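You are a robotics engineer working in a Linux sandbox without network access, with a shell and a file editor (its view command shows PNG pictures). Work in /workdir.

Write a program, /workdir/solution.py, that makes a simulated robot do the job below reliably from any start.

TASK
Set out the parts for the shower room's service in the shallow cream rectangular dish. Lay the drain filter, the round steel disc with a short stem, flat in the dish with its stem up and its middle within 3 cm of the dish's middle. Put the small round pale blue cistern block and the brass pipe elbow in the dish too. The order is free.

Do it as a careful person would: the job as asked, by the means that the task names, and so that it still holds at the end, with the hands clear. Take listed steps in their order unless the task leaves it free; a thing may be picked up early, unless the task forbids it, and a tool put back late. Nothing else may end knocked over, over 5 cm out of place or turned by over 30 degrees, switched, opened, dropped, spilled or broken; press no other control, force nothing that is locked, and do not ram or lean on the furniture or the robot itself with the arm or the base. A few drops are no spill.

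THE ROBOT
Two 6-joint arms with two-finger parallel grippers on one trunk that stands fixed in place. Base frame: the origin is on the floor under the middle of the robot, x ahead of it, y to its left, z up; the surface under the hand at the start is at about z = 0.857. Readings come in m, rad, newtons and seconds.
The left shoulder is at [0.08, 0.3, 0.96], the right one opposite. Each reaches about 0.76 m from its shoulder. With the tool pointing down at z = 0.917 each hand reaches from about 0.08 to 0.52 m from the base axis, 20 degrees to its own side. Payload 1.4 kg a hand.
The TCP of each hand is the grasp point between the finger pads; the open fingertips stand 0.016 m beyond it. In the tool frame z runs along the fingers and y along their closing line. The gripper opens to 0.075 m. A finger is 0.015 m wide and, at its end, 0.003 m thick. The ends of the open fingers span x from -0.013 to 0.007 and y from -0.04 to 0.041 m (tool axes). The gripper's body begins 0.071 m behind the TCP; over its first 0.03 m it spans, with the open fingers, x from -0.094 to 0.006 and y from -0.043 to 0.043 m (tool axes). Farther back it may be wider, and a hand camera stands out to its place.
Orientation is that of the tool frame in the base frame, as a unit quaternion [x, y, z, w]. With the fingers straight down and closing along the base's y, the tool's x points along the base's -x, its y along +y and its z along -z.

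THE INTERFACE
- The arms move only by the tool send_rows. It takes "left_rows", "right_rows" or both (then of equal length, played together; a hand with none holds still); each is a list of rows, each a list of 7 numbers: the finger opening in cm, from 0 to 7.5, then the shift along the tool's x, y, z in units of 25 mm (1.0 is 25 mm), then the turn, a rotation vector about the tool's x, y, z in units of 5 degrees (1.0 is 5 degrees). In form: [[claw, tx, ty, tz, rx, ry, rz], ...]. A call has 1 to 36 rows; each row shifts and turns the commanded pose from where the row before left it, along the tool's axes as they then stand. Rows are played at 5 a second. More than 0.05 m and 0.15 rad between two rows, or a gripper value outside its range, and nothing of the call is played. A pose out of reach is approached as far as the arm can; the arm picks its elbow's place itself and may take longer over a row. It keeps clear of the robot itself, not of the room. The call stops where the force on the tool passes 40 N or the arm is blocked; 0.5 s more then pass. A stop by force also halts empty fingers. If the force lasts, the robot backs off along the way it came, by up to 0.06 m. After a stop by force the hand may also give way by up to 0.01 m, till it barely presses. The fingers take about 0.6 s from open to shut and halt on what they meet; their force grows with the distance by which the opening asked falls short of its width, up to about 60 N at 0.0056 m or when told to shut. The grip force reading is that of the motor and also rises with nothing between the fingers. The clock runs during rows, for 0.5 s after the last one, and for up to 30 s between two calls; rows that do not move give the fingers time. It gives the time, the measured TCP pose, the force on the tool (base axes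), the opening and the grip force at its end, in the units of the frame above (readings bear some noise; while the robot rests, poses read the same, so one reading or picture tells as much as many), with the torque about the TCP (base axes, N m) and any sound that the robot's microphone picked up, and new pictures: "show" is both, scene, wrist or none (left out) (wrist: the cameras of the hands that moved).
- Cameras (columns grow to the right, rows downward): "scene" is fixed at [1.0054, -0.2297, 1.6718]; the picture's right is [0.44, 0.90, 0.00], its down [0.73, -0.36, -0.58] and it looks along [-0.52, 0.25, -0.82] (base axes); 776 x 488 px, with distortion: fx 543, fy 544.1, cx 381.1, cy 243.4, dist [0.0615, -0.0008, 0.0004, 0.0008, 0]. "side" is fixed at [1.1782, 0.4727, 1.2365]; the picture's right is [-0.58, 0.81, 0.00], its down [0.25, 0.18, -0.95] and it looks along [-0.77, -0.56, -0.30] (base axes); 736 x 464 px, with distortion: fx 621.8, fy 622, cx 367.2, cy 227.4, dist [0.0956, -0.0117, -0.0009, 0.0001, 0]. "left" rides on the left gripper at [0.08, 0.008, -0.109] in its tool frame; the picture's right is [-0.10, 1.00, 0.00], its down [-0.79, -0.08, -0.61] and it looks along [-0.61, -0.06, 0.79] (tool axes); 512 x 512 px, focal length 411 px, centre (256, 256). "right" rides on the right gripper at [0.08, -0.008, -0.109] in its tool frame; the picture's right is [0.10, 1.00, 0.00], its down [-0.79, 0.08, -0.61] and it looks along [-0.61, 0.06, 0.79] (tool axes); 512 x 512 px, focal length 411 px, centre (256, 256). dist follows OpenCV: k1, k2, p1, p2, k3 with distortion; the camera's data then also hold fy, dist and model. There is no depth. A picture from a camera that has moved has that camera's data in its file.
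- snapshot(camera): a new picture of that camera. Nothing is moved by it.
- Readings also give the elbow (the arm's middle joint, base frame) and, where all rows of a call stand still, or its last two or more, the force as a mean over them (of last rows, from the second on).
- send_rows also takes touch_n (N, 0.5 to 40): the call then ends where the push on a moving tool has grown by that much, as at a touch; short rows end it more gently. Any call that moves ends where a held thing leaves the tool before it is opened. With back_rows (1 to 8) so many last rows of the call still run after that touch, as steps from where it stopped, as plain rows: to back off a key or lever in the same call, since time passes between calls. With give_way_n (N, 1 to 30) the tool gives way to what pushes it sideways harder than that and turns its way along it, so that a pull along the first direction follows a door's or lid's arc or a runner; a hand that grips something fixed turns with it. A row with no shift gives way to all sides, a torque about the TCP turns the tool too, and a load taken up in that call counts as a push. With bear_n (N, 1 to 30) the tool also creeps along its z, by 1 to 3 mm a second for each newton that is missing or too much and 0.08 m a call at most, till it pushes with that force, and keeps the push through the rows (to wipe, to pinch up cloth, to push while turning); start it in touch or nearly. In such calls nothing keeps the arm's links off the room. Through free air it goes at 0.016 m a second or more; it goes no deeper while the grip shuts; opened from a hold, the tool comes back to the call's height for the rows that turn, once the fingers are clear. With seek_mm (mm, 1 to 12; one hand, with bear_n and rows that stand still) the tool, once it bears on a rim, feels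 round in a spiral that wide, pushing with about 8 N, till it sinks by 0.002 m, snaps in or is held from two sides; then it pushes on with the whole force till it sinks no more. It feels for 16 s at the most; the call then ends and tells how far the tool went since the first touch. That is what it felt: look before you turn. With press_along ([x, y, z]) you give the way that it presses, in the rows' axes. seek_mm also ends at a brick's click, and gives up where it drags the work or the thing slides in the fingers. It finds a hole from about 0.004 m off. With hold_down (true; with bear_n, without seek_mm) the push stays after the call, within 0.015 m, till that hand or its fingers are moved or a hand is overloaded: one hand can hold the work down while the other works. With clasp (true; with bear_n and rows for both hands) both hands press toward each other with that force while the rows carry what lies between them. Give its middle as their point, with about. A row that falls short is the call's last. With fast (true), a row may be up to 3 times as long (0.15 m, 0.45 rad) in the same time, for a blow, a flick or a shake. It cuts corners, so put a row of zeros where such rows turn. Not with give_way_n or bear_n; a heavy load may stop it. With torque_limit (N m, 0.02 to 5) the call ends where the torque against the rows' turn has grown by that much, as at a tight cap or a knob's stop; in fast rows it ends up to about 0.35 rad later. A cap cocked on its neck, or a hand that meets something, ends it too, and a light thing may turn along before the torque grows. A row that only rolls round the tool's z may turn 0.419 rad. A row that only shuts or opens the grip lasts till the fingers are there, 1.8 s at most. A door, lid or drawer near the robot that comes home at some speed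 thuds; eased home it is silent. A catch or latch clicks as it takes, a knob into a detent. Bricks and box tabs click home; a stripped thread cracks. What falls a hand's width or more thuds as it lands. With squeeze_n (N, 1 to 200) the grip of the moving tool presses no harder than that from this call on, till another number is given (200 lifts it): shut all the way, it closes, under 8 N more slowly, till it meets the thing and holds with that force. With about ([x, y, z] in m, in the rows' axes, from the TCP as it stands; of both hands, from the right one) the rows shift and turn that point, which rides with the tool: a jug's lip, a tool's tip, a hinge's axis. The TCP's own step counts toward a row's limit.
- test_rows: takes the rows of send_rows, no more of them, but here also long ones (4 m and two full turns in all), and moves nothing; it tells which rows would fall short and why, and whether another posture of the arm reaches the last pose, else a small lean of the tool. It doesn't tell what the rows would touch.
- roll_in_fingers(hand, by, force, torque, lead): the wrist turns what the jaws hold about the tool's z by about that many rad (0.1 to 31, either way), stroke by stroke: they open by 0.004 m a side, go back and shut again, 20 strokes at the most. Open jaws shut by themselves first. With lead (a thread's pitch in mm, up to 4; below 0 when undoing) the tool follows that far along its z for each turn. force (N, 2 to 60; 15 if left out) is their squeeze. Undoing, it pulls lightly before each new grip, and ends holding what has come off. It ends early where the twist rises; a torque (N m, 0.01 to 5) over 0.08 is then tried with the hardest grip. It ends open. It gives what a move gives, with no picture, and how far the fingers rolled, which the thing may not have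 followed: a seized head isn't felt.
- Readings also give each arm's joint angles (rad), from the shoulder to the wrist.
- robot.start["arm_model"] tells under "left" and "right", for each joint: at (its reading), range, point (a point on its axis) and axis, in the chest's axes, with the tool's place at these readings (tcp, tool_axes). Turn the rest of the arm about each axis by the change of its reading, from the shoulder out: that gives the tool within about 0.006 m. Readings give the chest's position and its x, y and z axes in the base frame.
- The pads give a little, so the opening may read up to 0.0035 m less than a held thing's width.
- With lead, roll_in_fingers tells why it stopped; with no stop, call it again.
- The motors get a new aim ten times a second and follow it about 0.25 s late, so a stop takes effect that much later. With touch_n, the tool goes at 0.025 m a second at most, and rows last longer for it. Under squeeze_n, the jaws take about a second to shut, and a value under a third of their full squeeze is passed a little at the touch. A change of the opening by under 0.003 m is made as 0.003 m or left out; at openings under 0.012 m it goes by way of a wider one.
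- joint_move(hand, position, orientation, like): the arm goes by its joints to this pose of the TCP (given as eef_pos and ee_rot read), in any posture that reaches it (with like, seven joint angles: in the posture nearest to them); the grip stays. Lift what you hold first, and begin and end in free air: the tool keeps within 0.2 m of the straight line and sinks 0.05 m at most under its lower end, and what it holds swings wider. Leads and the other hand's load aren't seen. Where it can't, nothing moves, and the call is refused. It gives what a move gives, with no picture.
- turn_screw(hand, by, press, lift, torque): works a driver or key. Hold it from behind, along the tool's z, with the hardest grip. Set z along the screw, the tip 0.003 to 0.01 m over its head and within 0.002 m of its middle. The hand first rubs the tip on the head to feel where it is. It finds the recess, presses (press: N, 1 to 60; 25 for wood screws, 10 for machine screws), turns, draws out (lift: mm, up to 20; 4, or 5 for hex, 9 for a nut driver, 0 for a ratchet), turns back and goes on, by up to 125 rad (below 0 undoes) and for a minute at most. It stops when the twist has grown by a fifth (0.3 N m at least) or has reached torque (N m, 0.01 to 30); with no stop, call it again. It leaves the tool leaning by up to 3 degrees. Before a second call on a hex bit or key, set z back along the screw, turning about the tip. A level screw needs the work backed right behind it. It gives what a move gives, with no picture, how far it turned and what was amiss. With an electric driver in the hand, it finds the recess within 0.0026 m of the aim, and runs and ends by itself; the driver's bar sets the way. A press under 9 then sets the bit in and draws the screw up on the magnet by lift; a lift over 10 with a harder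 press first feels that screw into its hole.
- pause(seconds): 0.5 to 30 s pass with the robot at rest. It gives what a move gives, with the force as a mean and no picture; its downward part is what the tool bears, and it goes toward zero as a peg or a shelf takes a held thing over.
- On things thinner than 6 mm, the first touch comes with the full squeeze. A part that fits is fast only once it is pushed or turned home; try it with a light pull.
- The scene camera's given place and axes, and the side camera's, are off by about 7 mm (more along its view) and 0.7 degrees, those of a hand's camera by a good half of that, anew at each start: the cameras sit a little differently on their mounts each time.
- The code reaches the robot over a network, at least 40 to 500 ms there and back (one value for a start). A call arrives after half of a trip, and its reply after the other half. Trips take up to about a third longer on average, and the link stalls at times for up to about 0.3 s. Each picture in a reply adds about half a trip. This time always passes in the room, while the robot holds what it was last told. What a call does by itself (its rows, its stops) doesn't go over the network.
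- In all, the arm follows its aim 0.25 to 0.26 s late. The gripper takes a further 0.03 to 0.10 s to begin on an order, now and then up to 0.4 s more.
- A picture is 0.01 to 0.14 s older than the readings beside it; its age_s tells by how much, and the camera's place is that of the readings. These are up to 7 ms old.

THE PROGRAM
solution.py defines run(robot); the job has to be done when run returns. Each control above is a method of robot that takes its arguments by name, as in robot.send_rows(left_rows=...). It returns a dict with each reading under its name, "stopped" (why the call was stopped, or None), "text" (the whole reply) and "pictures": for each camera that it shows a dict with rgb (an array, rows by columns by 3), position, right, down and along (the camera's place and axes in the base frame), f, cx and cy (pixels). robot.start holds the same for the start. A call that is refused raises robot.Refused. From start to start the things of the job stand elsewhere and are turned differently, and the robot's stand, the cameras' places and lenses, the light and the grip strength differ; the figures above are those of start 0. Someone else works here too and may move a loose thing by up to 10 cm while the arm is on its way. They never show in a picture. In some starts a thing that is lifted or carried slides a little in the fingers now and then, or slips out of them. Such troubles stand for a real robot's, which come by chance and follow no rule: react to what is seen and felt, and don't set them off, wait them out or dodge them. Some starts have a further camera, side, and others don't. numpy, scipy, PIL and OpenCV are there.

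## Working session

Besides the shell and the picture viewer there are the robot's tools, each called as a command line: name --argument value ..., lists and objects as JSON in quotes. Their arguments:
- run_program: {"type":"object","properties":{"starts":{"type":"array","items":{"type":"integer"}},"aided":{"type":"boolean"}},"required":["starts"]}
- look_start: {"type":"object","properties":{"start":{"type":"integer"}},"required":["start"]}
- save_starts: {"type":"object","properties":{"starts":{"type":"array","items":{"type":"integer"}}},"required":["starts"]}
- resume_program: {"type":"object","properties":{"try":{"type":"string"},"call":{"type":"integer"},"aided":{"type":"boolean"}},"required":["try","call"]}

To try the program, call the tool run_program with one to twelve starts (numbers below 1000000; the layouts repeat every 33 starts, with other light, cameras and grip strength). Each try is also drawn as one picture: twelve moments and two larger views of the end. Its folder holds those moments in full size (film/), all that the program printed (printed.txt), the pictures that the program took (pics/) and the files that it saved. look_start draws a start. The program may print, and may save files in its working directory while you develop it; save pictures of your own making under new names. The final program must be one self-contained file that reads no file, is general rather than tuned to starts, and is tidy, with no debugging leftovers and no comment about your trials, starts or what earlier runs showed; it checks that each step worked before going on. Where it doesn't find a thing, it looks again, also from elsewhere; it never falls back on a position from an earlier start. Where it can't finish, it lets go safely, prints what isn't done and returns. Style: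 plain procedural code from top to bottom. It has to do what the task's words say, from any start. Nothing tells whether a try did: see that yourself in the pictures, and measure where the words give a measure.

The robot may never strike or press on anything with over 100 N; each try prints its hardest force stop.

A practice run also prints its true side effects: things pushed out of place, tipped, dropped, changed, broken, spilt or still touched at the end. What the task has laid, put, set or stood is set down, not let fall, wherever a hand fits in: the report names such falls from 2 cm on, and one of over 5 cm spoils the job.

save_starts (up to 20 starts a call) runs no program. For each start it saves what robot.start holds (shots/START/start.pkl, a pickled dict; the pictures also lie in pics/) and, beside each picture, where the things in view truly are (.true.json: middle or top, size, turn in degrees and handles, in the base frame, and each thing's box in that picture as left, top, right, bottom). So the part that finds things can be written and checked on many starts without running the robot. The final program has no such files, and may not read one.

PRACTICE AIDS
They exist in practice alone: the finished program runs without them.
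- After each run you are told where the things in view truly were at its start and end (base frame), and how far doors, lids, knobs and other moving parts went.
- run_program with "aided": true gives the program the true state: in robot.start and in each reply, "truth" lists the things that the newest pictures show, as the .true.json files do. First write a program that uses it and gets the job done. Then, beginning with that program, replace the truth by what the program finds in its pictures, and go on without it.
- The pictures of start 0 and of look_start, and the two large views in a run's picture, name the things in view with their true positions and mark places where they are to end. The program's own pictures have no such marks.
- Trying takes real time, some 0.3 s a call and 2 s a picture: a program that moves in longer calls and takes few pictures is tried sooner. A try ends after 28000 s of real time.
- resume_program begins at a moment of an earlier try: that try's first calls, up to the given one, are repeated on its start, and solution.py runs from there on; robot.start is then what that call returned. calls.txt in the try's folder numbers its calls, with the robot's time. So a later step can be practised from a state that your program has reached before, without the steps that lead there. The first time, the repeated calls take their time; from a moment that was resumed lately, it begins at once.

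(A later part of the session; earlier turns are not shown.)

```bash
cd /workdir && ls && wc -l src/*.py && cat src/a_vision.py
```

```text
pics
runs
shots
solution.py
src
start0
tools
view
  349 src/a_vision.py
  178 src/b_find.py
  228 src/c_arm.py
  125 src/d_plan.py
  234 src/e_job.py
 1114 total
import cv2
import numpy as np
from scipy.spatial.transform import Rotation
from dev import *  #DEV

UP = np.array([0.0, 0.0, 1.0])

SHOULDER = {"left": np.array([0.06, 0.3, 0.96]), "right": np.array([0.06, -0.3, 0.96])}
SHOULDER_OUT, UPPER_ARM, FOREARM, WRIST_LINK = 0.02, 0.264, 0.2522, 0.074
STRETCHED = 0.5145
WRIST_IN_TOOL = np.array([-0.044, 0.0, -0.1663])
JOINT_RANGE = np.array([[-2.4, -1.4, 0.14, -1.26, -1.45, -1.88], [2.4, 2.0, 2.7, 1.72, 1.45, 1.88]])
FRICTION_LAG = np.array([0.0035, 0.011, 0.007, 0.005, 0.003, 0.003])
WIDE_OPEN = 0.075
FINGER_PLATE = np.array([(0.007, -0.055), (0.007, 0.016), (-0.006, 0.016), (-0.055, -0.03), (-0.094, -0.047)])
FINGER_THICKNESS = ((-0.05, -0.036, -0.012, 0.016), (0.028, 0.018, 0.008, 0.003))
TABLE_GUESS = 0.857
PARTS = ("filter", "elbow", "block")
RANGE = 0.86
GRIP_FORCE = 30
CARRY_HEIGHT = 0.04
TOO_COSTLY = 10
MOST_ATTEMPTS = 4
GRID_LOW, GRID_HIGH, CELL = (-0.3, -1.2), (1.0, 1.2), 0.003

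# ---------------------------------------------------------------- shapes (m)

# The parts are made of cylinders (end, end, radius).
CYLINDERS = {
    "filter": [((0, 0, 0), (0, 0, 0.002), 0.0366), ((0, 0, 0.0095), (0, 0, 0.029), 0.006)],
    "block": [((0, 0, -0.0101), (0, 0, 0.0101), 0.0166), ((0, 0, -0.012), (0, 0, 0.012), 0.0153)],
    "elbow": [
        ((-0.009, -0.009, -0.0103), (-0.009, -0.009, 0.0103), 0.0088),
        ((-0.009, -0.009, 0), (0.011, -0.009, 0), 0.0087),
        ((-0.009, -0.009, 0), (-0.009, 0.011, 0), 0.0087),
        ((0.011, -0.009, 0), (0.021, -0.009, 0), 0.0098),
        ((-0.009, 0.011, 0), (-0.009, 0.021, 0), 0.0098),
    ],
}
DISH_HALF = np.array([0.120, 0.075])
DISH_CORNER = 0.014
DISH_TAPER = 0.002
DISH_WALL = 0.004
DISH_FLOOR = 0.0045
RADIUS = {"dish": 0.14, "filter": 0.037, "block": 0.017, "elbow": 0.028}
HEIGHT = {"dish": 0.020, "filter": 0.030, "block": 0.024, "elbow": 0.021}
CLUTTER_HEIGHT = 0.03

# Ways to grip the elbow: the closing line's angle (degrees), its middle (x, y), the width there, and a cost.
ELBOW_GRIPS = [
    (0, 0.001, -0.007, 0.040, 0.0), (90, -0.007, 0.001, 0.040, 0.0),
    (15, 0.002, -0.0055, 0.042, 0.3), (75, -0.0055, 0.002, 0.042, 0.3),
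    (-12, 0.001, -0.008, 0.044, 0.4), (102, -0.008, 0.001, 0.044, 0.4),
    (45, -0.003, -0.003, 0.040, 0.6), (135, 0.001, 0.001, 0.057, 1.0)]

# The least match that counts as a find, and the range of each part's colour less the counter's.
MATCH = {"dish": 0.55, "rim": 0.4, "filter": 0.5, "block": 0.55, "elbow": 0.35}
COLOUR = {
    "filter": ((-0.7, -0.6, -0.75), (0.4, 0.3, -0.1)),
    "block": ((-0.2, -0.9, -1.3), (0.7, 0.1, -0.35)),
    "elbow": ((-0.9, -0.3, 0.1), (-0.1, 0.9, 1.1)),
}

PALE = np.float32([0.3, -1, 0])

# A finger's outline as the hand camera sees it (tool axes, y counted from the pad).
FINGER_OUTLINE = np.array([
    (-0.040, 0.0030, -0.018), (-0.022, 0.0014, 0.0), (-0.006, 0.0006, 0.016), (0.007, 0.0003, 0.016),
    (0.007, 0.0029, 0.016), (0.007, 0.0057, 0.0), (0.007, 0.0080, -0.012), (0.007, 0.0131, -0.024),
    (0.007, 0.0181, -0.036)])


# ---------------------------------------------------------------- geometry

def unit(v):
    return v / np.maximum(np.linalg.norm(v, axis=-1, keepdims=True), 1e-12)


def turn(rotvec):
    return Rotation.from_rotvec(rotvec).as_matrix()


def turn_between(a, b):
    """Rotation vector, in the axes of a, that leads from orientation a to b."""
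    return Rotation.from_matrix(a.T @ b).as_rotvec()


def combinations(*choices):
    return [grid.ravel() for grid in np.meshgrid(*choices, indexing="ij")]


def ring(count):
    angle = (np.arange(count) + 0.5) * 2 * np.pi / count
    return np.c_[np.cos(angle), np.sin(angle), np.zeros(count)]


def along_polyline(corners, step):
    """Evenly spaced points on a polyline, and its direction at each."""
    lengths = np.linalg.norm(np.diff(corners, axis=0), axis=1)
    marks = np.r_[0, np.cumsum(lengths)]
    s = np.arange(step / 2, marks[-1], step)
    piece = np.searchsorted(marks, s) - 1
    direction = unit(np.diff(corners, axis=0))[piece]
    return corners[piece] + (s - marks[piece])[:, None] * direction, direction


def dish_outline(step):
    corners = ring(24) * DISH_CORNER + np.sign(ring(24)) * np.r_[DISH_HALF - DISH_CORNER, 0]
    return along_polyline(np.r_[corners, corners[:1]], step)


def dish_distance(dish, points):
    """Level distance from the dish's outer edge; negative inside."""
    corner = np.abs((points - dish[0]) @ dish[1][:, :2]) - (DISH_HALF - DISH_CORNER)
    return np.linalg.norm(np.maximum(corner, 0), axis=-1) + np.minimum(corner.max(axis=-1), 0) - DISH_CORNER


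def hulls(name):
    """Point sets whose convex hulls make up a shape (own frame)."""
    if name == "dish":
        outline = dish_outline(0.01)[0]
        return [np.r_[outline, outline + UP * HEIGHT["dish"]]]
    pieces = []
    for a, b, radius in CYLINDERS[name]:
        spokes = radius * np.roll(ring(20), np.argmax(np.subtract(b, a)) + 1, axis=1)
        pieces.append(np.r_[a + spokes, b + spokes])
    return pieces


def underside(name, rot):
    """How far a shape, so turned, reaches below its origin."""
    return -np.min(rot[..., 2, :] @ np.vstack(hulls(name)).T, axis=-1)


def inside_cylinder(points, cylinder):
    a, b, radius = map(np.array, cylinder)
    s = (points - a) @ unit(b - a)
    off_axis = np.sum((points - a) ** 2, axis=-1) - s ** 2
    return (s > 0) & (s < np.linalg.norm(b - a)) & (off_axis < radius ** 2)


def cylinder_edges(cylinder, eye, step):
    """The rims and flanks of a cylinder that face the eye: points and directions."""
    a, b, radius = map(np.array, cylinder)
    axis = unit(b - a)
    side = unit(np.cross(axis, eye - a))
    front = np.cross(side, axis)
    spokes = ring(int(2 * np.pi * radius / step)) @ np.array([front, side, axis])
    edges = []
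    for end, outward in ((a, -axis), (b, axis)):
        rim = end + radius * spokes
        seen = (np.sum((eye - rim) * spokes, axis=1) > 0) | ((eye - end) @ outward > 0)
        edges.append((rim[seen], np.cross(axis, spokes[seen])))
    lean = min(1.0, radius / max((eye - a) @ front, 1e-6))
    for sign in (-1, 1):
        flank = radius * (lean * front + sign * np.sqrt(1 - lean ** 2) * side)
        edges.append(along_polyline(np.array([a, b]) + flank, step))
    return map(np.vstack, zip(*edges))


def visible_edges(name, eye):
    """Points and directions of the edges of a shape, seen from eye (all in its own frame).

    "rim" is the dish's pale top alone; its edges run so that the pale side is on their left."""
    if name == "fingers":
        points, direction = along_polyline(FINGER_OUTLINE + [0, 0.0375, 0], 0.001)
        return np.r_[points, points * [1, -1, 1]], np.r_[direction, direction * [1, -1, 1]]
    if name in ("dish", "rim"):
        points, direction = dish_outline(0.005)
        outward = np.cross(direction, UP)
        near = np.sum((eye - points) * outward, axis=1) > 0
        top = points + UP * HEIGHT["dish"]
        if name == "rim":
            return np.r_[top - 0.0005 * outward, (top - DISH_WALL * outward)[~near]], np.r_[direction, -direction[~near]]
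        top -= DISH_WALL / 2 * outward * near[:, None]
        return np.r_[top, (points - DISH_TAPER * outward)[near]], np.r_[direction, direction[near]]
    edges = []
    for cylinder in CYLINDERS[name]:
        points, direction = cylinder_edges(cylinder, eye, 0.0016)
        rays = points[:, None] + np.arange(0.0005, 0.05, 0.002)[:, None] * unit(eye - points)[:, None]
        seen = np.ones(len(points), bool)
        for other in CYLINDERS[name]:
            if other is not cylinder:
                seen &= ~inside_cylinder(rays, other).any(axis=1)
        edges.append((points[seen], direction[seen]))
    return tuple(map(np.vstack, zip(*edges)))


# ---------------------------------------------------------------- cameras

def contrast_image(rgb):
    """Log brightness and two log colour ratios, weighted so that colour edges outweigh shadows."""
    r, g, b = cv2.split(np.log(cv2.GaussianBlur(np.float32(rgb), (0, 0), 0.7) + 25))
    return cv2.merge([(r + g + b) / 3, 3 * (r - g), 2 * ((r + g) / 2 - b)])


def hue_of(colour):
    """A measure of yellow against orange that shadows leave alone."""
    return colour[..., 2] - 0.8 * colour[..., 1]


def camera_of(picture):
    axes = Rotation.from_matrix(np.array([picture[k] for k in ("right", "down", "along")]).T)
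    contrast = contrast_image(picture["rgb"])
    return {
        "rgb": np.ascontiguousarray(picture["rgb"], np.uint8),  #DEV
        "contrast": contrast,
        "size": contrast.shape[:2],
        "clear": np.ones(contrast.shape[:2], np.float32),
        "pos": np.array(picture["position"], float),
        "rot": axes.as_matrix(),
        "focal": np.array([picture["f"], picture.get("fy", picture["f"])], float),
        "centre": np.array([picture["cx"], picture["cy"]], float),
        "dist": np.array(picture.get("dist", np.zeros(5)), float),
    }


def project(cam, points):
    local = (points - cam["pos"]) @ cam["rot"]
    depth = np.maximum(local[..., 2], 1e-3)
    x, y = np.clip(local[..., 0] / depth, -2, 2), np.clip(local[..., 1] / depth, -2, 2)
    k1, k2, p1, p2, k3 = cam["dist"]
    r = x * x + y * y
    gain = 1 + r * (k1 + r * (k2 + r * k3))
    bent = [x * gain + 2 * p1 * x * y + p2 * (r + 2 * x * x), y * gain + p1 * (r + 2 * y * y) + 2 * p2 * x * y]
    return np.stack(bent, axis=-1) * cam["focal"] + cam["centre"]


def sample(image, pixels, border=cv2.BORDER_REPLICATE):
    """Image values at an array of pixel positions."""
    grid = np.float32(pixels if pixels.ndim == 3 else pixels[None])
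    values = cv2.remap(image, grid, None, cv2.INTER_LINEAR, borderMode=border)
    return values if pixels.ndim == 3 else values[0]


def outline_in(cam, name, pos, rot):
    """A shape's visible edge points (own frame), with their pixels and pixel normals."""
    points, direction = visible_edges(name, (cam["pos"] - pos) @ rot)
    pixels = project(cam, pos + points @ rot.T)
    tangent = unit(project(cam, pos + (points + 1e-4 * direction) @ rot.T) - pixels)
    return points, pixels, tangent[:, ::-1] * [1, -1]


def refine(cam, name, pos, rot, loose_pos, loose_rot, reaches):
    """Pull a shape's edges onto the picture's edges, searching so many pixels in each round.

    loose_pos and loose_rot are the expected errors of the given pose, per base axis."""
    def placed(change, points):
        return project(cam, pos + change[:3] + points @ (turn(change[3:]) @ rot).T)

    change = np.zeros(6)
    prior = np.diag(1 / np.r_[loose_pos, loose_rot] ** 2)
    for reach in reaches:
        points, pixels, normal = outline_in(cam, name, pos + change[:3], turn(change[3:]) @ rot)
        steps = np.arange(-reach - 0.5, reach + 0.6, 0.25)
        lines = pixels[:, None] + steps[:, None] * normal[:, None]
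        sideways = (normal[:, ::-1] * [1, -1])[:, None]
        profile = sum(sample(cam["contrast"], lines + k * sideways) for k in (-1, 0, 1)) / 3
        slope = profile[:, 4:] - profile[:, :-4]
        slope = np.maximum(slope @ PALE, 0) if name == "rim" else np.linalg.norm(slope, axis=2)
        best = np.argmax(slope * np.exp(-(steps[2:-2] / reach) ** 2 / 4), axis=1)
        offset, strength = steps[2:-2][best], slope.max(axis=1)
        trust = sample(cam["clear"], pixels, cv2.BORDER_CONSTANT) * strength ** 2 / (strength ** 2 + 0.05 ** 2)
        trust = trust * (np.abs(offset) < reach)
        jacobian = np.array([np.sum((placed(change + 1e-5 * e, points) - pixels) * normal, axis=1)
                             for e in np.eye(6)]).T / 1e-5
        step = np.zeros(6)
        for _ in range(4):
            weight = 0.3 * trust / (1 + ((offset - jacobian @ step) / (0.3 * reach)) ** 2)
            step = np.linalg.solve((jacobian.T * weight) @ jacobian + prior,
                                   (jacobian.T * weight) @ offset - prior @ change)
        change += step
    return pos + change[:3], turn(change[3:]) @ rot


def silhouette(cam, name, pos, rot):
    mask = np.zeros(cam["size"], np.uint8)
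    for points in hulls(name):
        pixels = np.round(project(cam, pos + points @ rot.T)).astype(np.int32)
        cv2.fillConvexPoly(mask, cv2.convexHull(pixels), 1)
    return mask


def disc(radius):
    return cv2.getStructuringElement(cv2.MORPH_ELLIPSE, (2 * radius + 1, 2 * radius + 1))


def aimed_camera(eye, point, half, scale):
    """An ideal camera aimed at point, where a pixel measures scale; its picture is 2 half + 1 pixels wide."""
    along = unit(point - eye)
    right = unit(np.cross(along, UP))
    return {"pos": eye, "rot": np.c_[right, np.cross(along, right), along], "dist": np.zeros(5),
            "focal": np.linalg.norm(point - eye) / scale, "centre": half, "size": (2 * half + 1, 2 * half + 1)}


def seen_features(cam, view, name):
    """The picture redrawn for an aimed camera: two layers of edge direction and, for the elbow, one of brass."""
    v, u = (np.indices(view["size"]) - view["centre"]) / view["focal"]
    pixels = project(cam, cam["pos"] + np.dstack([u, v, np.ones_like(u)]) @ view["rot"].T)
    blur = max(0.3, 0.6 * cam["focal"][0] / view["focal"])
    image = sample(cv2.GaussianBlur(cam["contrast"], (0, 0), blur), pixels)
    shown = sample(cam["clear"], pixels, cv2.BORDER_CONSTANT)
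    gx, gy = cv2.Sobel(image, -1, 1, 0) / 8, cv2.Sobel(image, -1, 0, 1) / 8
    xx, yy, xy = (gx * gx).sum(axis=2), (gy * gy).sum(axis=2), (gx * gy).sum(axis=2)
    gain = shown / (xx + yy + 0.05 ** 2)
    layers = [(xx - yy) * gain, 2 * xy * gain]
    if name == "elbow":
        brass = shown * np.clip((hue_of(image) - np.median(hue_of(image)) - 0.1) / 0.2, 0, 1)
        layers.append(cv2.morphologyEx(brass, cv2.MORPH_CLOSE, disc(4)))
    return np.dstack(layers)


def expected_features(view, name, pos, rot):
    """Weights on the layers of seen_features that sum to 1 for a perfect picture of the shape."""
    _, pixels, normal = outline_in(view, name, pos, rot)
    column, row = np.clip(np.round(pixels).astype(int), 0, 2 * view["centre"]).T
    x, y = normal.T
    weights = np.zeros((*view["size"], 2), np.float32)
    np.add.at(weights, (row, column), np.c_[x * x - y * y, 2 * x * y] / len(x))
    if name != "elbow":
        return weights
    inside = silhouette(view, name, pos, rot)
    around = cv2.dilate(inside, disc(6)) - inside
    return np.float32(np.dstack([weights, inside / inside.sum() - around / around.sum()]) / 2)


def search(cam, name, pos, rots, radius, depths=(1.0,)):
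    """The best match within radius of pos, among the given turns and depth ratios: score and pose."""
    scale, size = (0.0011, RADIUS[name] + 0.012) if name in PARTS else (0.002, 0.175)
    half = int(size / min(depths) / scale)
    slack = int(radius / scale)
    view = aimed_camera(cam["pos"], pos, half + slack, scale)
    seen = seen_features(cam, view, name)
    best = (-np.inf, pos, rots[0])
    for rot in rots:
        for depth in depths:
            expected = expected_features(aimed_camera(cam["pos"], pos, half, scale * depth), name, pos, rot)
            _, score, _, corner = cv2.minMaxLoc(cv2.matchTemplate(seen, expected, cv2.TM_CCORR))
            if score > best[0]:
                local = np.r_[np.subtract(corner, slack), view["focal"]] * scale * depth
                best = (score, cam["pos"] + view["rot"] @ local, rot)
    return best


def match(cam, name, pos, rot):
    """How well the unhidden part of a placed shape fits the picture: 0 by chance, 1 at best."""
    pixels = outline_in(cam, name, pos, rot)[1]
    hidden = sample(1 - cam["clear"], pixels, cv2.BORDER_CONSTANT).mean()
    return search(cam, name, pos, [rot], 0.0)[0] / max(1 - hidden, 0.7)
```

```bash
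cd /workdir && cat src/b_find.py src/c_arm.py
```

```text
from a_vision import *  #DEV


# ---------------------------------------------------------------- finding things in a picture

def yawed(degrees, rot=np.eye(3)):
    return turn(np.outer(np.radians(degrees), UP)) @ rot


def resting_turns(name):
    """The ways a part can lie on a level surface."""
    if name == "block":
        return [np.eye(3), *yawed(np.arange(0, 180, 15), turn([0, np.pi / 2, 0]))]
    return yawed(np.arange(0, 360, 12 if name == "elbow" else 360))


def onto_height(cam, pos, z):
    """The point at height z on the camera's ray through pos."""
    return cam["pos"] + (pos - cam["pos"]) * (z - cam["pos"][2]) / (pos[2] - cam["pos"][2])


def floor_at(dish, pos):
    return dish[0][2] + DISH_FLOOR * (dish_distance(dish, pos) < 0)


def table_grid(height):
    x, y = np.mgrid[GRID_LOW[0]:GRID_HIGH[0]:CELL, GRID_LOW[1]:GRID_HIGH[1]:CELL]
    return np.dstack([x, y, np.full(x.shape, height)])


def ring_mean(image, inner, outer):
    count = int(outer / CELL) + 1
    distance = np.hypot(*np.mgrid[-count:count + 1, -count:count + 1]) * CELL
    kernel = np.float32((distance >= inner) & (distance <= outer))
    return cv2.filter2D(image, -1, kernel / kernel.sum())


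def likely_places(cam, name, table_z, count):
    """Places within the arms' range whose colours stand out the way the thing's do."""
    grid = table_grid(table_z + HEIGHT[name] / 3)
    pixels = project(cam, grid)
    bright, red, yellow = cv2.split(sample(cam["contrast"], pixels))
    shown = sample(cam["clear"], pixels, cv2.BORDER_CONSTANT) > 0.5
    if name == "dish":
        tone = 2 * bright - yellow
        response = ring_mean(np.where(shown, tone, np.median(tone)), 0, 0.065)
    else:
        tone = yellow - 0.8 * red - 0.3 * bright if name == "elbow" else -yellow
        size = RADIUS[name]
        response = ring_mean(tone, 0, 0.7 * size) - ring_mean(tone, size + 0.008, size + 0.018)
    distance = np.min([np.linalg.norm(grid[..., :2] - base[:2], axis=2) for base in SHOULDER.values()], axis=0)
    response[(distance > RANGE) | ~shown] = -np.inf
    places = []
    while len(places) < count and np.isfinite(response.max()):
        row, column = np.unravel_index(np.argmax(response), response.shape)
        places.append(np.r_[grid[row, column, :2], table_z + underside(name, np.eye(3))])
        cv2.circle(response, (int(column), int(row)), int(np.clip(RADIUS[name], 0.03, 0.08) / CELL), -np.inf, -1)
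    return places


def find_dish(cam, table_z, loose_z):
    """The dish's pose anywhere in a picture, or None."""
    best = (MATCH["dish"], None)
    for pos in likely_places(cam, "dish", table_z, 10):
        _, pos, rot = search(cam, "dish", pos, yawed(np.arange(0, 180, 3)), 0.07, (0.97, 1, 1.03))
        turns = yawed(np.arange(-6, 7, 2), rot)
        _, pos, rot = search(cam, "dish", onto_height(cam, pos, table_z), turns, 0.03, (0.98, 1, 1.02))
        pos, rot = refine(cam, "dish", onto_height(cam, pos, table_z), rot,
                          [0.02, 0.02, loose_z], [1e-5, 1e-5, 0.1], (4, 2, 1.5))
        score = match(cam, "dish", pos, rot)
        if score > best[0]:
            best = (score, (pos, rot))
        if score > 0.7:
            break
    cam["score"] = best[0]  #DEV
    return best[1]


def wood_colour(cam, dish):
    """The counter's colour: the commonest round the dish, on the side away from the robot."""
    offsets = np.vstack([ring(90) * radius for radius in np.arange(0.15, 0.3, 0.01)])
    pixels = project(cam, dish[0] + offsets[offsets @ unit(dish[0] * [1, 1, 0]) > -0.05])
    colours = sample(cam["contrast"], pixels)[sample(cam["clear"], pixels, cv2.BORDER_CONSTANT) > 0.5]
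    return np.median(colours if len(colours) > 50 else cam["contrast"][cam["clear"] > 0], axis=0)


def colour_fits(cam, name, pos, rot, wood):
    inside = (silhouette(cam, name, pos, rot) > 0) & (cam["clear"] > 0)
    if inside.sum() < 20:
        return False
    colour = np.median(cam["contrast"][inside], axis=0) - wood
    cam["colour"] = colour  #DEV
    return np.all((colour > COLOUR[name][0]) & (colour < COLOUR[name][1]))


def yellow_around(cam, pos, wood):
    """The share of a place's surroundings that is yellower than the counter, as on a yellow casing."""
    pixels = project(cam, pos + np.r_[ring(40) * 0.035, ring(40) * 0.048])
    return np.mean(hue_of(sample(cam["contrast"], pixels) - wood) > 0.3)


def find_part(cam, name, dish):
    """A part's pose anywhere in a picture, or None."""
    wood = wood_colour(cam, dish)
    places = [(pos, 0.02) for pos in likely_places(cam, name, dish[0][2], 14)]
    places += [(dish[0] + along * dish[1][:, 0] + 0.01 * UP, 0.05) for along in (-0.075, 0, 0.075)]
    best = (MATCH[name], None)
    cam["all"] = []  #DEV
    for place, radius in places:
        score, pos, rot = search(cam, name, place, resting_turns(name), radius)
        if score < 0.6 * MATCH[name]:
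            continue
        height = floor_at(dish, onto_height(cam, pos, place[2])) + underside(name, rot)
        pos, rot = refine(cam, name, onto_height(cam, pos, height), rot,
                          [0.01, 0.01, 0.001], [1e-5, 1e-5, 0.2], (2, 1.5))
        score = match(cam, name, pos, rot) - 0.4 * yellow_around(cam, pos, wood)
        cam["all"].append((score, pos, rot, colour_fits(cam, name, pos, rot, wood), cam.get("colour")))  #DEV
        if score > best[0] and colour_fits(cam, name, pos, rot, wood):
            best = (score, (pos, rot))
    cam["score"] = best[0]  #DEV
    return best[1]


def rim_match(cam, pos, rot):
    """How sharply the picture pales across the edges of a placed dish's rim."""
    _, pixels, normal = outline_in(cam, "rim", pos, rot)
    step = (sample(cam["contrast"], pixels + normal) - sample(cam["contrast"], pixels - normal)) @ PALE
    return np.mean(sample(cam["clear"], pixels, cv2.BORDER_CONSTANT) * step / np.hypot(step, 0.15))


def find_rim(cam, pos, rot):
    """The dish's exact pose near the given one in a hand camera's picture, or None."""
    best = (-1, None)
    across = unit(np.cross(pos - cam["pos"], UP))
    for pitch, depth in zip(*combinations([-0.05, 0, 0.05], [0.9, 0.95, 1, 1.05, 1.1])):
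        _, *rough = search(cam, "dish", pos, yawed([-4, 0, 4], turn(pitch * across) @ rot), 0.06, [depth])
        for reaches in ((24, 16, 12, 8, 5, 3, 2, 2), (9, 7, 5, 3, 2, 2)):
            pose = refine(cam, "rim", *rough, [0.03] * 3, [0.05, 0.05, 0.1], reaches)
            score = rim_match(cam, *pose)
            if score > best[0]:
                best = (score, pose)
    SHOW(cam, "dish", *best[1], best[0])  #DEV
    return best[1] if best[0] > MATCH["rim"] else None


def find_near(cam, name, pos, rots, radius, loose_tilt=0.01):
    """A thing's exact pose in a hand camera's picture, within about radius of pos, or None."""
    _, pos, rot = search(cam, name, pos, rots, radius, (0.86, 0.93, 1, 1.07, 1.14))
    _, pos, rot = search(cam, name, pos, yawed([-4, -2, 0, 2, 4], rot), 0.012, (0.95, 0.975, 1, 1.025, 1.05))
    span = 0.002 * cam["focal"][0] / np.linalg.norm(pos - cam["pos"])
    pos, rot = refine(cam, name, pos, rot, [0.008] * 3, [loose_tilt, loose_tilt, 0.1], (span, 0.6 * span, 2, 1.5))
    score = match(cam, name, pos, rot)
    SHOW(cam, name, pos, rot, score)  #DEV
    return (pos, rot) if score > 0.85 * MATCH[name] else None


def map_counter(cam, things):
    """Two maps over the grid: the distance to other things, and to the end of the visible counter."""
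    dish = things["dish"]
    grid = table_grid(dish[0][2] + 0.01)
    pixels = project(cam, grid)
    image = sample(cv2.GaussianBlur(cam["contrast"], (0, 0), 1.2), pixels)
    shown = sample(cv2.erode(cam["clear"], disc(18)), pixels, cv2.BORDER_CONSTANT) > 0.99
    known = sample(cv2.dilate(sum(silhouette(cam, name, *pose) for name, pose in things.items()), disc(5)), pixels) > 0
    off = image - wood_colour(cam, dish)
    wood = np.uint8(shown & (known | (off[..., 0] > -0.3) & (np.abs(off[..., 1:]) < 0.3).all(axis=2)))
    wood = cv2.morphologyEx(cv2.medianBlur(wood, 5), cv2.MORPH_OPEN, disc(6))
    labels = cv2.connectedComponents(wood)[1]
    bare = np.uint8(labels == labels.flat[np.argmin(dish_distance(dish, grid) + (wood == 0))]) & wood
    top = cv2.morphologyEx(bare | ~shown, cv2.MORPH_CLOSE, disc(50))
    slope = np.sqrt((cv2.Sobel(image, -1, 1, 0) ** 2 + cv2.Sobel(image, -1, 0, 1) ** 2).sum(axis=2)) / 8
    edges = np.uint8((slope > 0.09) & shown & ~known) & cv2.erode(top, disc(6))
    clutter = np.zeros_like(wood)
    outlines = cv2.findContours(cv2.morphologyEx(edges, cv2.MORPH_CLOSE, disc(2)),
                                cv2.RETR_EXTERNAL, cv2.CHAIN_APPROX_SIMPLE)[0]
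    cv2.drawContours(clutter, outlines, -1, 1, -1)
    clutter = cv2.morphologyEx(clutter, cv2.MORPH_OPEN, disc(2))
    return [cv2.distanceTransform(free, cv2.DIST_L2, 5) * CELL for free in (1 - clutter, bare & (1 - clutter))]
from b_find import *  #DEV


# ---------------------------------------------------------------- the arms

def about(axis, angle):
    return turn(np.multiply.outer(angle, np.eye(3)[axis]))


def heading(v):
    return np.arctan2(v[..., 1], v[..., 0])


def level(azimuth):
    return np.stack([np.cos(azimuth), np.sin(azimuth), 0 * azimuth], axis=-1)


def wrapped(angle):
    return (angle + np.pi) % (2 * np.pi) - np.pi


def leaning(azimuth, tilt, bank=0.0):
    """Tool axes with the fingers swung by tilt from straight down toward azimuth, then banked."""
    return about(2, azimuth) @ about(0, bank) @ about(1, np.pi - tilt)


def joints_for(hand, pos, rot):
    """Joint angles for tool poses, and the reach to spare. Too far a pose is drawn in at its height."""
    wrist = pos + rot @ WRIST_IN_TOOL - SHOULDER[hand]
    swing = heading(wrist)
    local = about(2, -swing) @ rot
    pitch = np.arctan2(local[..., 0, 2], local[..., 2, 2]) % (2 * np.pi)
    yaw = -np.arcsin(np.clip(local[..., 1, 2], -1, 1))
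    roll = np.arctan2(local[..., 1, 0], local[..., 1, 1])
    out = np.hypot(wrist[..., 0], wrist[..., 1]) - SHOULDER_OUT - WRIST_LINK * np.sin(pitch)
    up = wrist[..., 2] - WRIST_LINK * np.cos(pitch)
    spare = np.sqrt(np.maximum(STRETCHED ** 2 - up ** 2, 0)) - out
    out = out + np.minimum(spare, 0)
    cosine = (out ** 2 + up ** 2 - UPPER_ARM ** 2 - FOREARM ** 2) / (2 * UPPER_ARM * FOREARM)
    bend = np.arccos(np.clip(cosine, -1, 1))
    lift = np.arctan2(out, up) - np.arctan2(FOREARM * np.sin(bend), UPPER_ARM + FOREARM * np.cos(bend))
    return np.stack([swing, lift, bend, pitch - lift - bend, yaw, roll], axis=-1), spare


def arm_at(hand, joints):
    """The arm's chain of points from the shoulder to the TCP, and the tool's axes."""
    swing = about(2, joints[0])
    pitches = np.cumsum(joints[1:4])
    rot = swing @ about(1, pitches[2]) @ about(0, joints[4]) @ about(2, joints[5])
    links = (swing @ about(1, pitches) @ UP) * np.array([[UPPER_ARM], [FOREARM], [WRIST_LINK]])
    chain = np.cumsum([SHOULDER[hand] + SHOULDER_OUT * swing[:, 0], *links, -rot @ WRIST_IN_TOOL], axis=0)
    return chain, rot


def read_pose(job, hand):
    return np.array(job["now"][hand + "_eef_pos"]), Rotation.from_quat(job["now"][hand + "_ee_rot"]).as_matrix()


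def tool_pose(job, hand):
    """The tool's pose, corrected by the shift and twist that its camera has shown."""
    pos, rot = read_pose(job, hand)
    return pos + job[hand]["shift"], rot @ job[hand]["twist"]


def reach_to_spare(job, hand, pos, rot):
    """How far corrected tool poses are from the end of the arm's reach or of a joint's range."""
    joints, spare = joints_for(hand, pos - job[hand]["shift"], rot @ job[hand]["twist"].T)
    return np.minimum(spare, 0.15 * np.minimum(joints - JOINT_RANGE[0], JOINT_RANGE[1] - joints).min(axis=-1))


def send(job, hand, poses, **options):
    """Play commanded poses. False if the call ended early."""
    arm, rows = job[hand], []
    for pos, rot in poses:
        shift, swing = pos - arm["aim"][0], turn_between(arm["aim"][1], rot)
        count = int(max(np.linalg.norm(shift) / 0.048, np.linalg.norm(swing) / 0.145)) + 1
        for axes in arm["aim"][1] @ turn(np.outer(np.arange(count), swing / count)):
            row = (100 * arm["opening"], *(shift @ axes / count / 0.025), *np.degrees(swing / count / 5))
            rows.append([float(value) for value in row])
        arm["aim"] = pos, rot
    for first in range(0, len(rows), 36):
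        job["now"] = job["robot"].send_rows(**{hand + "_rows": rows[first:first + 36]}, **options)
        NOTE(job)  #DEV
        if job["now"]["stopped"] or "out of reach" in job["now"]["text"]:
            arm["aim"] = read_pose(job, hand)
            return False
    return True


def path_between(hand, start, goal, fractions, straight):
    """Poses from start to goal, in a straight line or on an arc round the shoulder."""
    ends = [pos - SHOULDER[hand] for pos, _ in (start, goal)]
    sweep = 0.0 if straight else wrapped(heading(ends[1]) - heading(ends[0]))
    back, forth = about(2, -sweep), about(2, sweep * fractions)
    places = ends[0] + np.outer(fractions, back @ ends[1] - ends[0])
    turns = start[1] @ turn(np.outer(fractions, turn_between(start[1], back @ goal[1])))
    return SHOULDER[hand] + np.einsum("nij,nj->ni", forth, places), forth @ turns


def move(job, hand, pos, rot, speed=0.12, straight=True):
    """Move the tool smoothly, aiming each joint ahead by its friction lag. False if it was stopped."""
    arm = job[hand]
    start, goal = read_pose(job, hand), (pos - arm["shift"], rot @ arm["twist"].T)
    length = max(np.linalg.norm(goal[0] - start[0]), 0.3 * np.linalg.norm(turn_between(start[1], goal[1])))
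    fractions = (1 - np.cos(np.linspace(0, np.pi, int(5 * length / speed) + 3))) / 2
    places, turns = path_between(hand, start, goal, fractions, straight)
    way, poses = np.zeros(6), []
    for step, joints in zip(np.diff(joints_for(hand, places, turns)[0], axis=0),
                            joints_for(hand, places[1:] + arm["bias"], turns[1:])[0]):
        way = np.clip(way + step / 0.002, -1, 1)
        chain, axes = arm_at(hand, np.clip(joints + way * FRICTION_LAG, *JOINT_RANGE))
        poses.append((chain[-1], axes))
    return send(job, hand, poses)


def move_exactly(job, hand, pos, rot, speed, within):
    """Move the tool and aim further by what it falls short, till it is within that distance."""
    for _ in range(4):
        if not move(job, hand, pos, rot, speed):
            return False
        miss = pos - tool_pose(job, hand)[0]
        LOG(job, "   move", hand, pos.round(3), (-miss * 1000).round(1), (job[hand]["bias"] * 1000).round(1))  #DEV
        job[hand]["bias"] = np.clip(job[hand]["bias"] + 0.7 * miss, -0.008, 0.008)
        if np.linalg.norm(miss) < within:
            break
    return True


def set_fingers(job, hand, opening, **options):
    job[hand]["opening"] = min(opening, WIDE_OPEN)
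    return send(job, hand, [job[hand]["aim"]] * 3, **options)


def rise(job, hand, height):
    """Lift the tool straight up to at least that height over the counter."""
    pos, rot = tool_pose(job, hand)
    if pos[2] < job["table"] + height - 0.01:
        move(job, hand, np.r_[pos[:2], job["table"] + height], rot)


def travel(job, hand, pos, rot):
    """Take the empty hand to a pose in free air, over the things on the counter."""
    rise(job, hand, 0.09)
    job[hand]["opening"], job[hand]["bias"] = WIDE_OPEN, np.zeros(3)
    return move(job, hand, pos, rot, 0.14, straight=False) or move(job, hand, pos, rot, 0.08, straight=False)


def park(job, hand, swing=0.0):
    azimuth = job[hand]["home"] + swing
    pos = np.r_[(SHOULDER[hand] + 0.27 * level(azimuth))[:2], job["table"] + 0.17]
    if np.linalg.norm(pos - tool_pose(job, hand)[0]) > 0.05:
        travel(job, hand, pos, leaning(azimuth, 0.3))


def finger_points(openings):
    """Points on both faces of both fingers (tool axes), for each opening."""
    x, z = np.r_[FINGER_PLATE, along_polyline(FINGER_PLATE, 0.011)[0]].T
    one = np.r_[np.c_[x, 0 * z, z], np.c_[x, np.interp(z, *FINGER_THICKNESS), z]]
    one = one + np.outer(openings, [0, 0.5, 0])[:, None]
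    return np.concatenate([one, one * [1, -1, 1]], axis=1)


def body_points(job, hand):
    """Points on the gripper's body, and on the hand camera and its stalk (tool axes)."""
    lens, axes = job[hand]["camera_box"]
    cube = np.mgrid[-1:2, -1:2, -1:2].reshape(3, -1).T
    box = lens + (cube * 0.0115 - [0, 0, 0.013]) @ axes.T
    stalk = box.mean(axis=0) - np.outer(np.arange(0.02, 0.09, 0.012), [1, 0, 0])
    return np.r_[box, stalk, cube * [0.05, 0.045, 0.008] + [-0.044, 0, -0.07]]


# ---------------------------------------------------------------- looking

def hide_arm(cam, hand, pos, rot):
    """Blank the pixels that an arm covers in a fixed camera's picture."""
    chain, axes = arm_at(hand, joints_for(hand, pos, rot)[0])
    palm = pos + axes @ [-0.044, 0, -0.06]
    parts = [(chain[:4], 0.05), ([chain[3], palm], 0.045), ([palm, pos], 0.04),
             ([palm - 0.05 * axes[:, 1], palm + 0.05 * axes[:, 1]], 0.04),
             (pos + np.array([[0, 0, -0.12], [0.1, 0, -0.12]]) @ axes.T, 0.015)]
    for line, radius in parts:
        for point in along_polyline(np.array(line), 0.012)[0]:
            size = radius * cam["focal"][0] / np.linalg.norm(point - cam["pos"])
            cv2.circle(cam["clear"], tuple(int(v) for v in project(cam, point)), int(size), 0, -1)


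def fixed_view(job, camera="scene"):
    cam = camera_of(job["robot"].snapshot(camera=camera)["pictures"][camera])
    for hand in SHOULDER:
        hide_arm(cam, hand, *read_pose(job, hand))
    return cam


def measure_mount(job, hand, cam):
    """Note where the hand camera sits on the tool, from how it sees the open fingers."""
    pos, rot = refine(cam, "fingers", *read_pose(job, hand), [0.005] * 3, [0.007] * 3, (20, 14, 8, 5, 3, 2))
    swing = turn_between(job[hand]["camera_box"][1], rot.T @ cam["rot"])
    job[hand]["mounts"].append(np.r_[(cam["pos"] - pos) @ rot, swing])


def hand_view(job, hand):
    """A new picture of a hand's camera, placed by its measured mount, with the fingers blanked."""
    cam = camera_of(job["robot"].snapshot(camera=hand)["pictures"][hand])
    opening = job["now"][hand + "_opening"]
    if opening > WIDE_OPEN - 0.0005:
        measure_mount(job, hand, cam)
    mount = np.median(job[hand]["mounts"], axis=0)
    pos, rot = tool_pose(job, hand)
    cam["pos"], cam["rot"] = pos + rot @ mount[:3], rot @ job[hand]["camera_box"][1] @ turn(mount[3:])
    outline = np.r_[FINGER_OUTLINE, [[0.007, 0.03, -0.05], [-0.09, 0.03, -0.06], [-0.09, 0.003, -0.06]]]
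    for side in (-1, 1):
        pixels = project(cam, pos + ((outline + [0, opening / 2, 0]) * [1, side, 1]) @ rot.T)
        cv2.fillPoly(cam["clear"], [np.round(pixels).astype(np.int32)], 0)
    cam["clear"][int(project(cam, pos + rot @ [0.007, 0, -0.05])[1]):] = 0
    cam["clear"] = cv2.erode(cam["clear"], np.ones((9, 9)))
    return cam


def view_from_above(job, hand, target, distance):
    """A hand camera's picture of target from that distance, clear of the fingers and as steep as reach allows."""
    azimuth = heading(target - SHOULDER[hand])
    rots = leaning(azimuth, np.radians(np.arange(10, 46, 5)))
    places = target - rots @ (job[hand]["camera_box"][0] + distance * unit(np.array([-0.42, 0, 1])))
    best = np.argmax(np.minimum(reach_to_spare(job, hand, places, rots), 0.03))
    short = min(joints_for(hand, places[best] - job[hand]["shift"], rots[best])[1] - 0.02, 0)
    pos = places[best] + short * level(azimuth)
    travel(job, hand, np.r_[pos[:2], max(pos[2], job["table"] + 0.085)], rots[best])
    return hand_view(job, hand)
```

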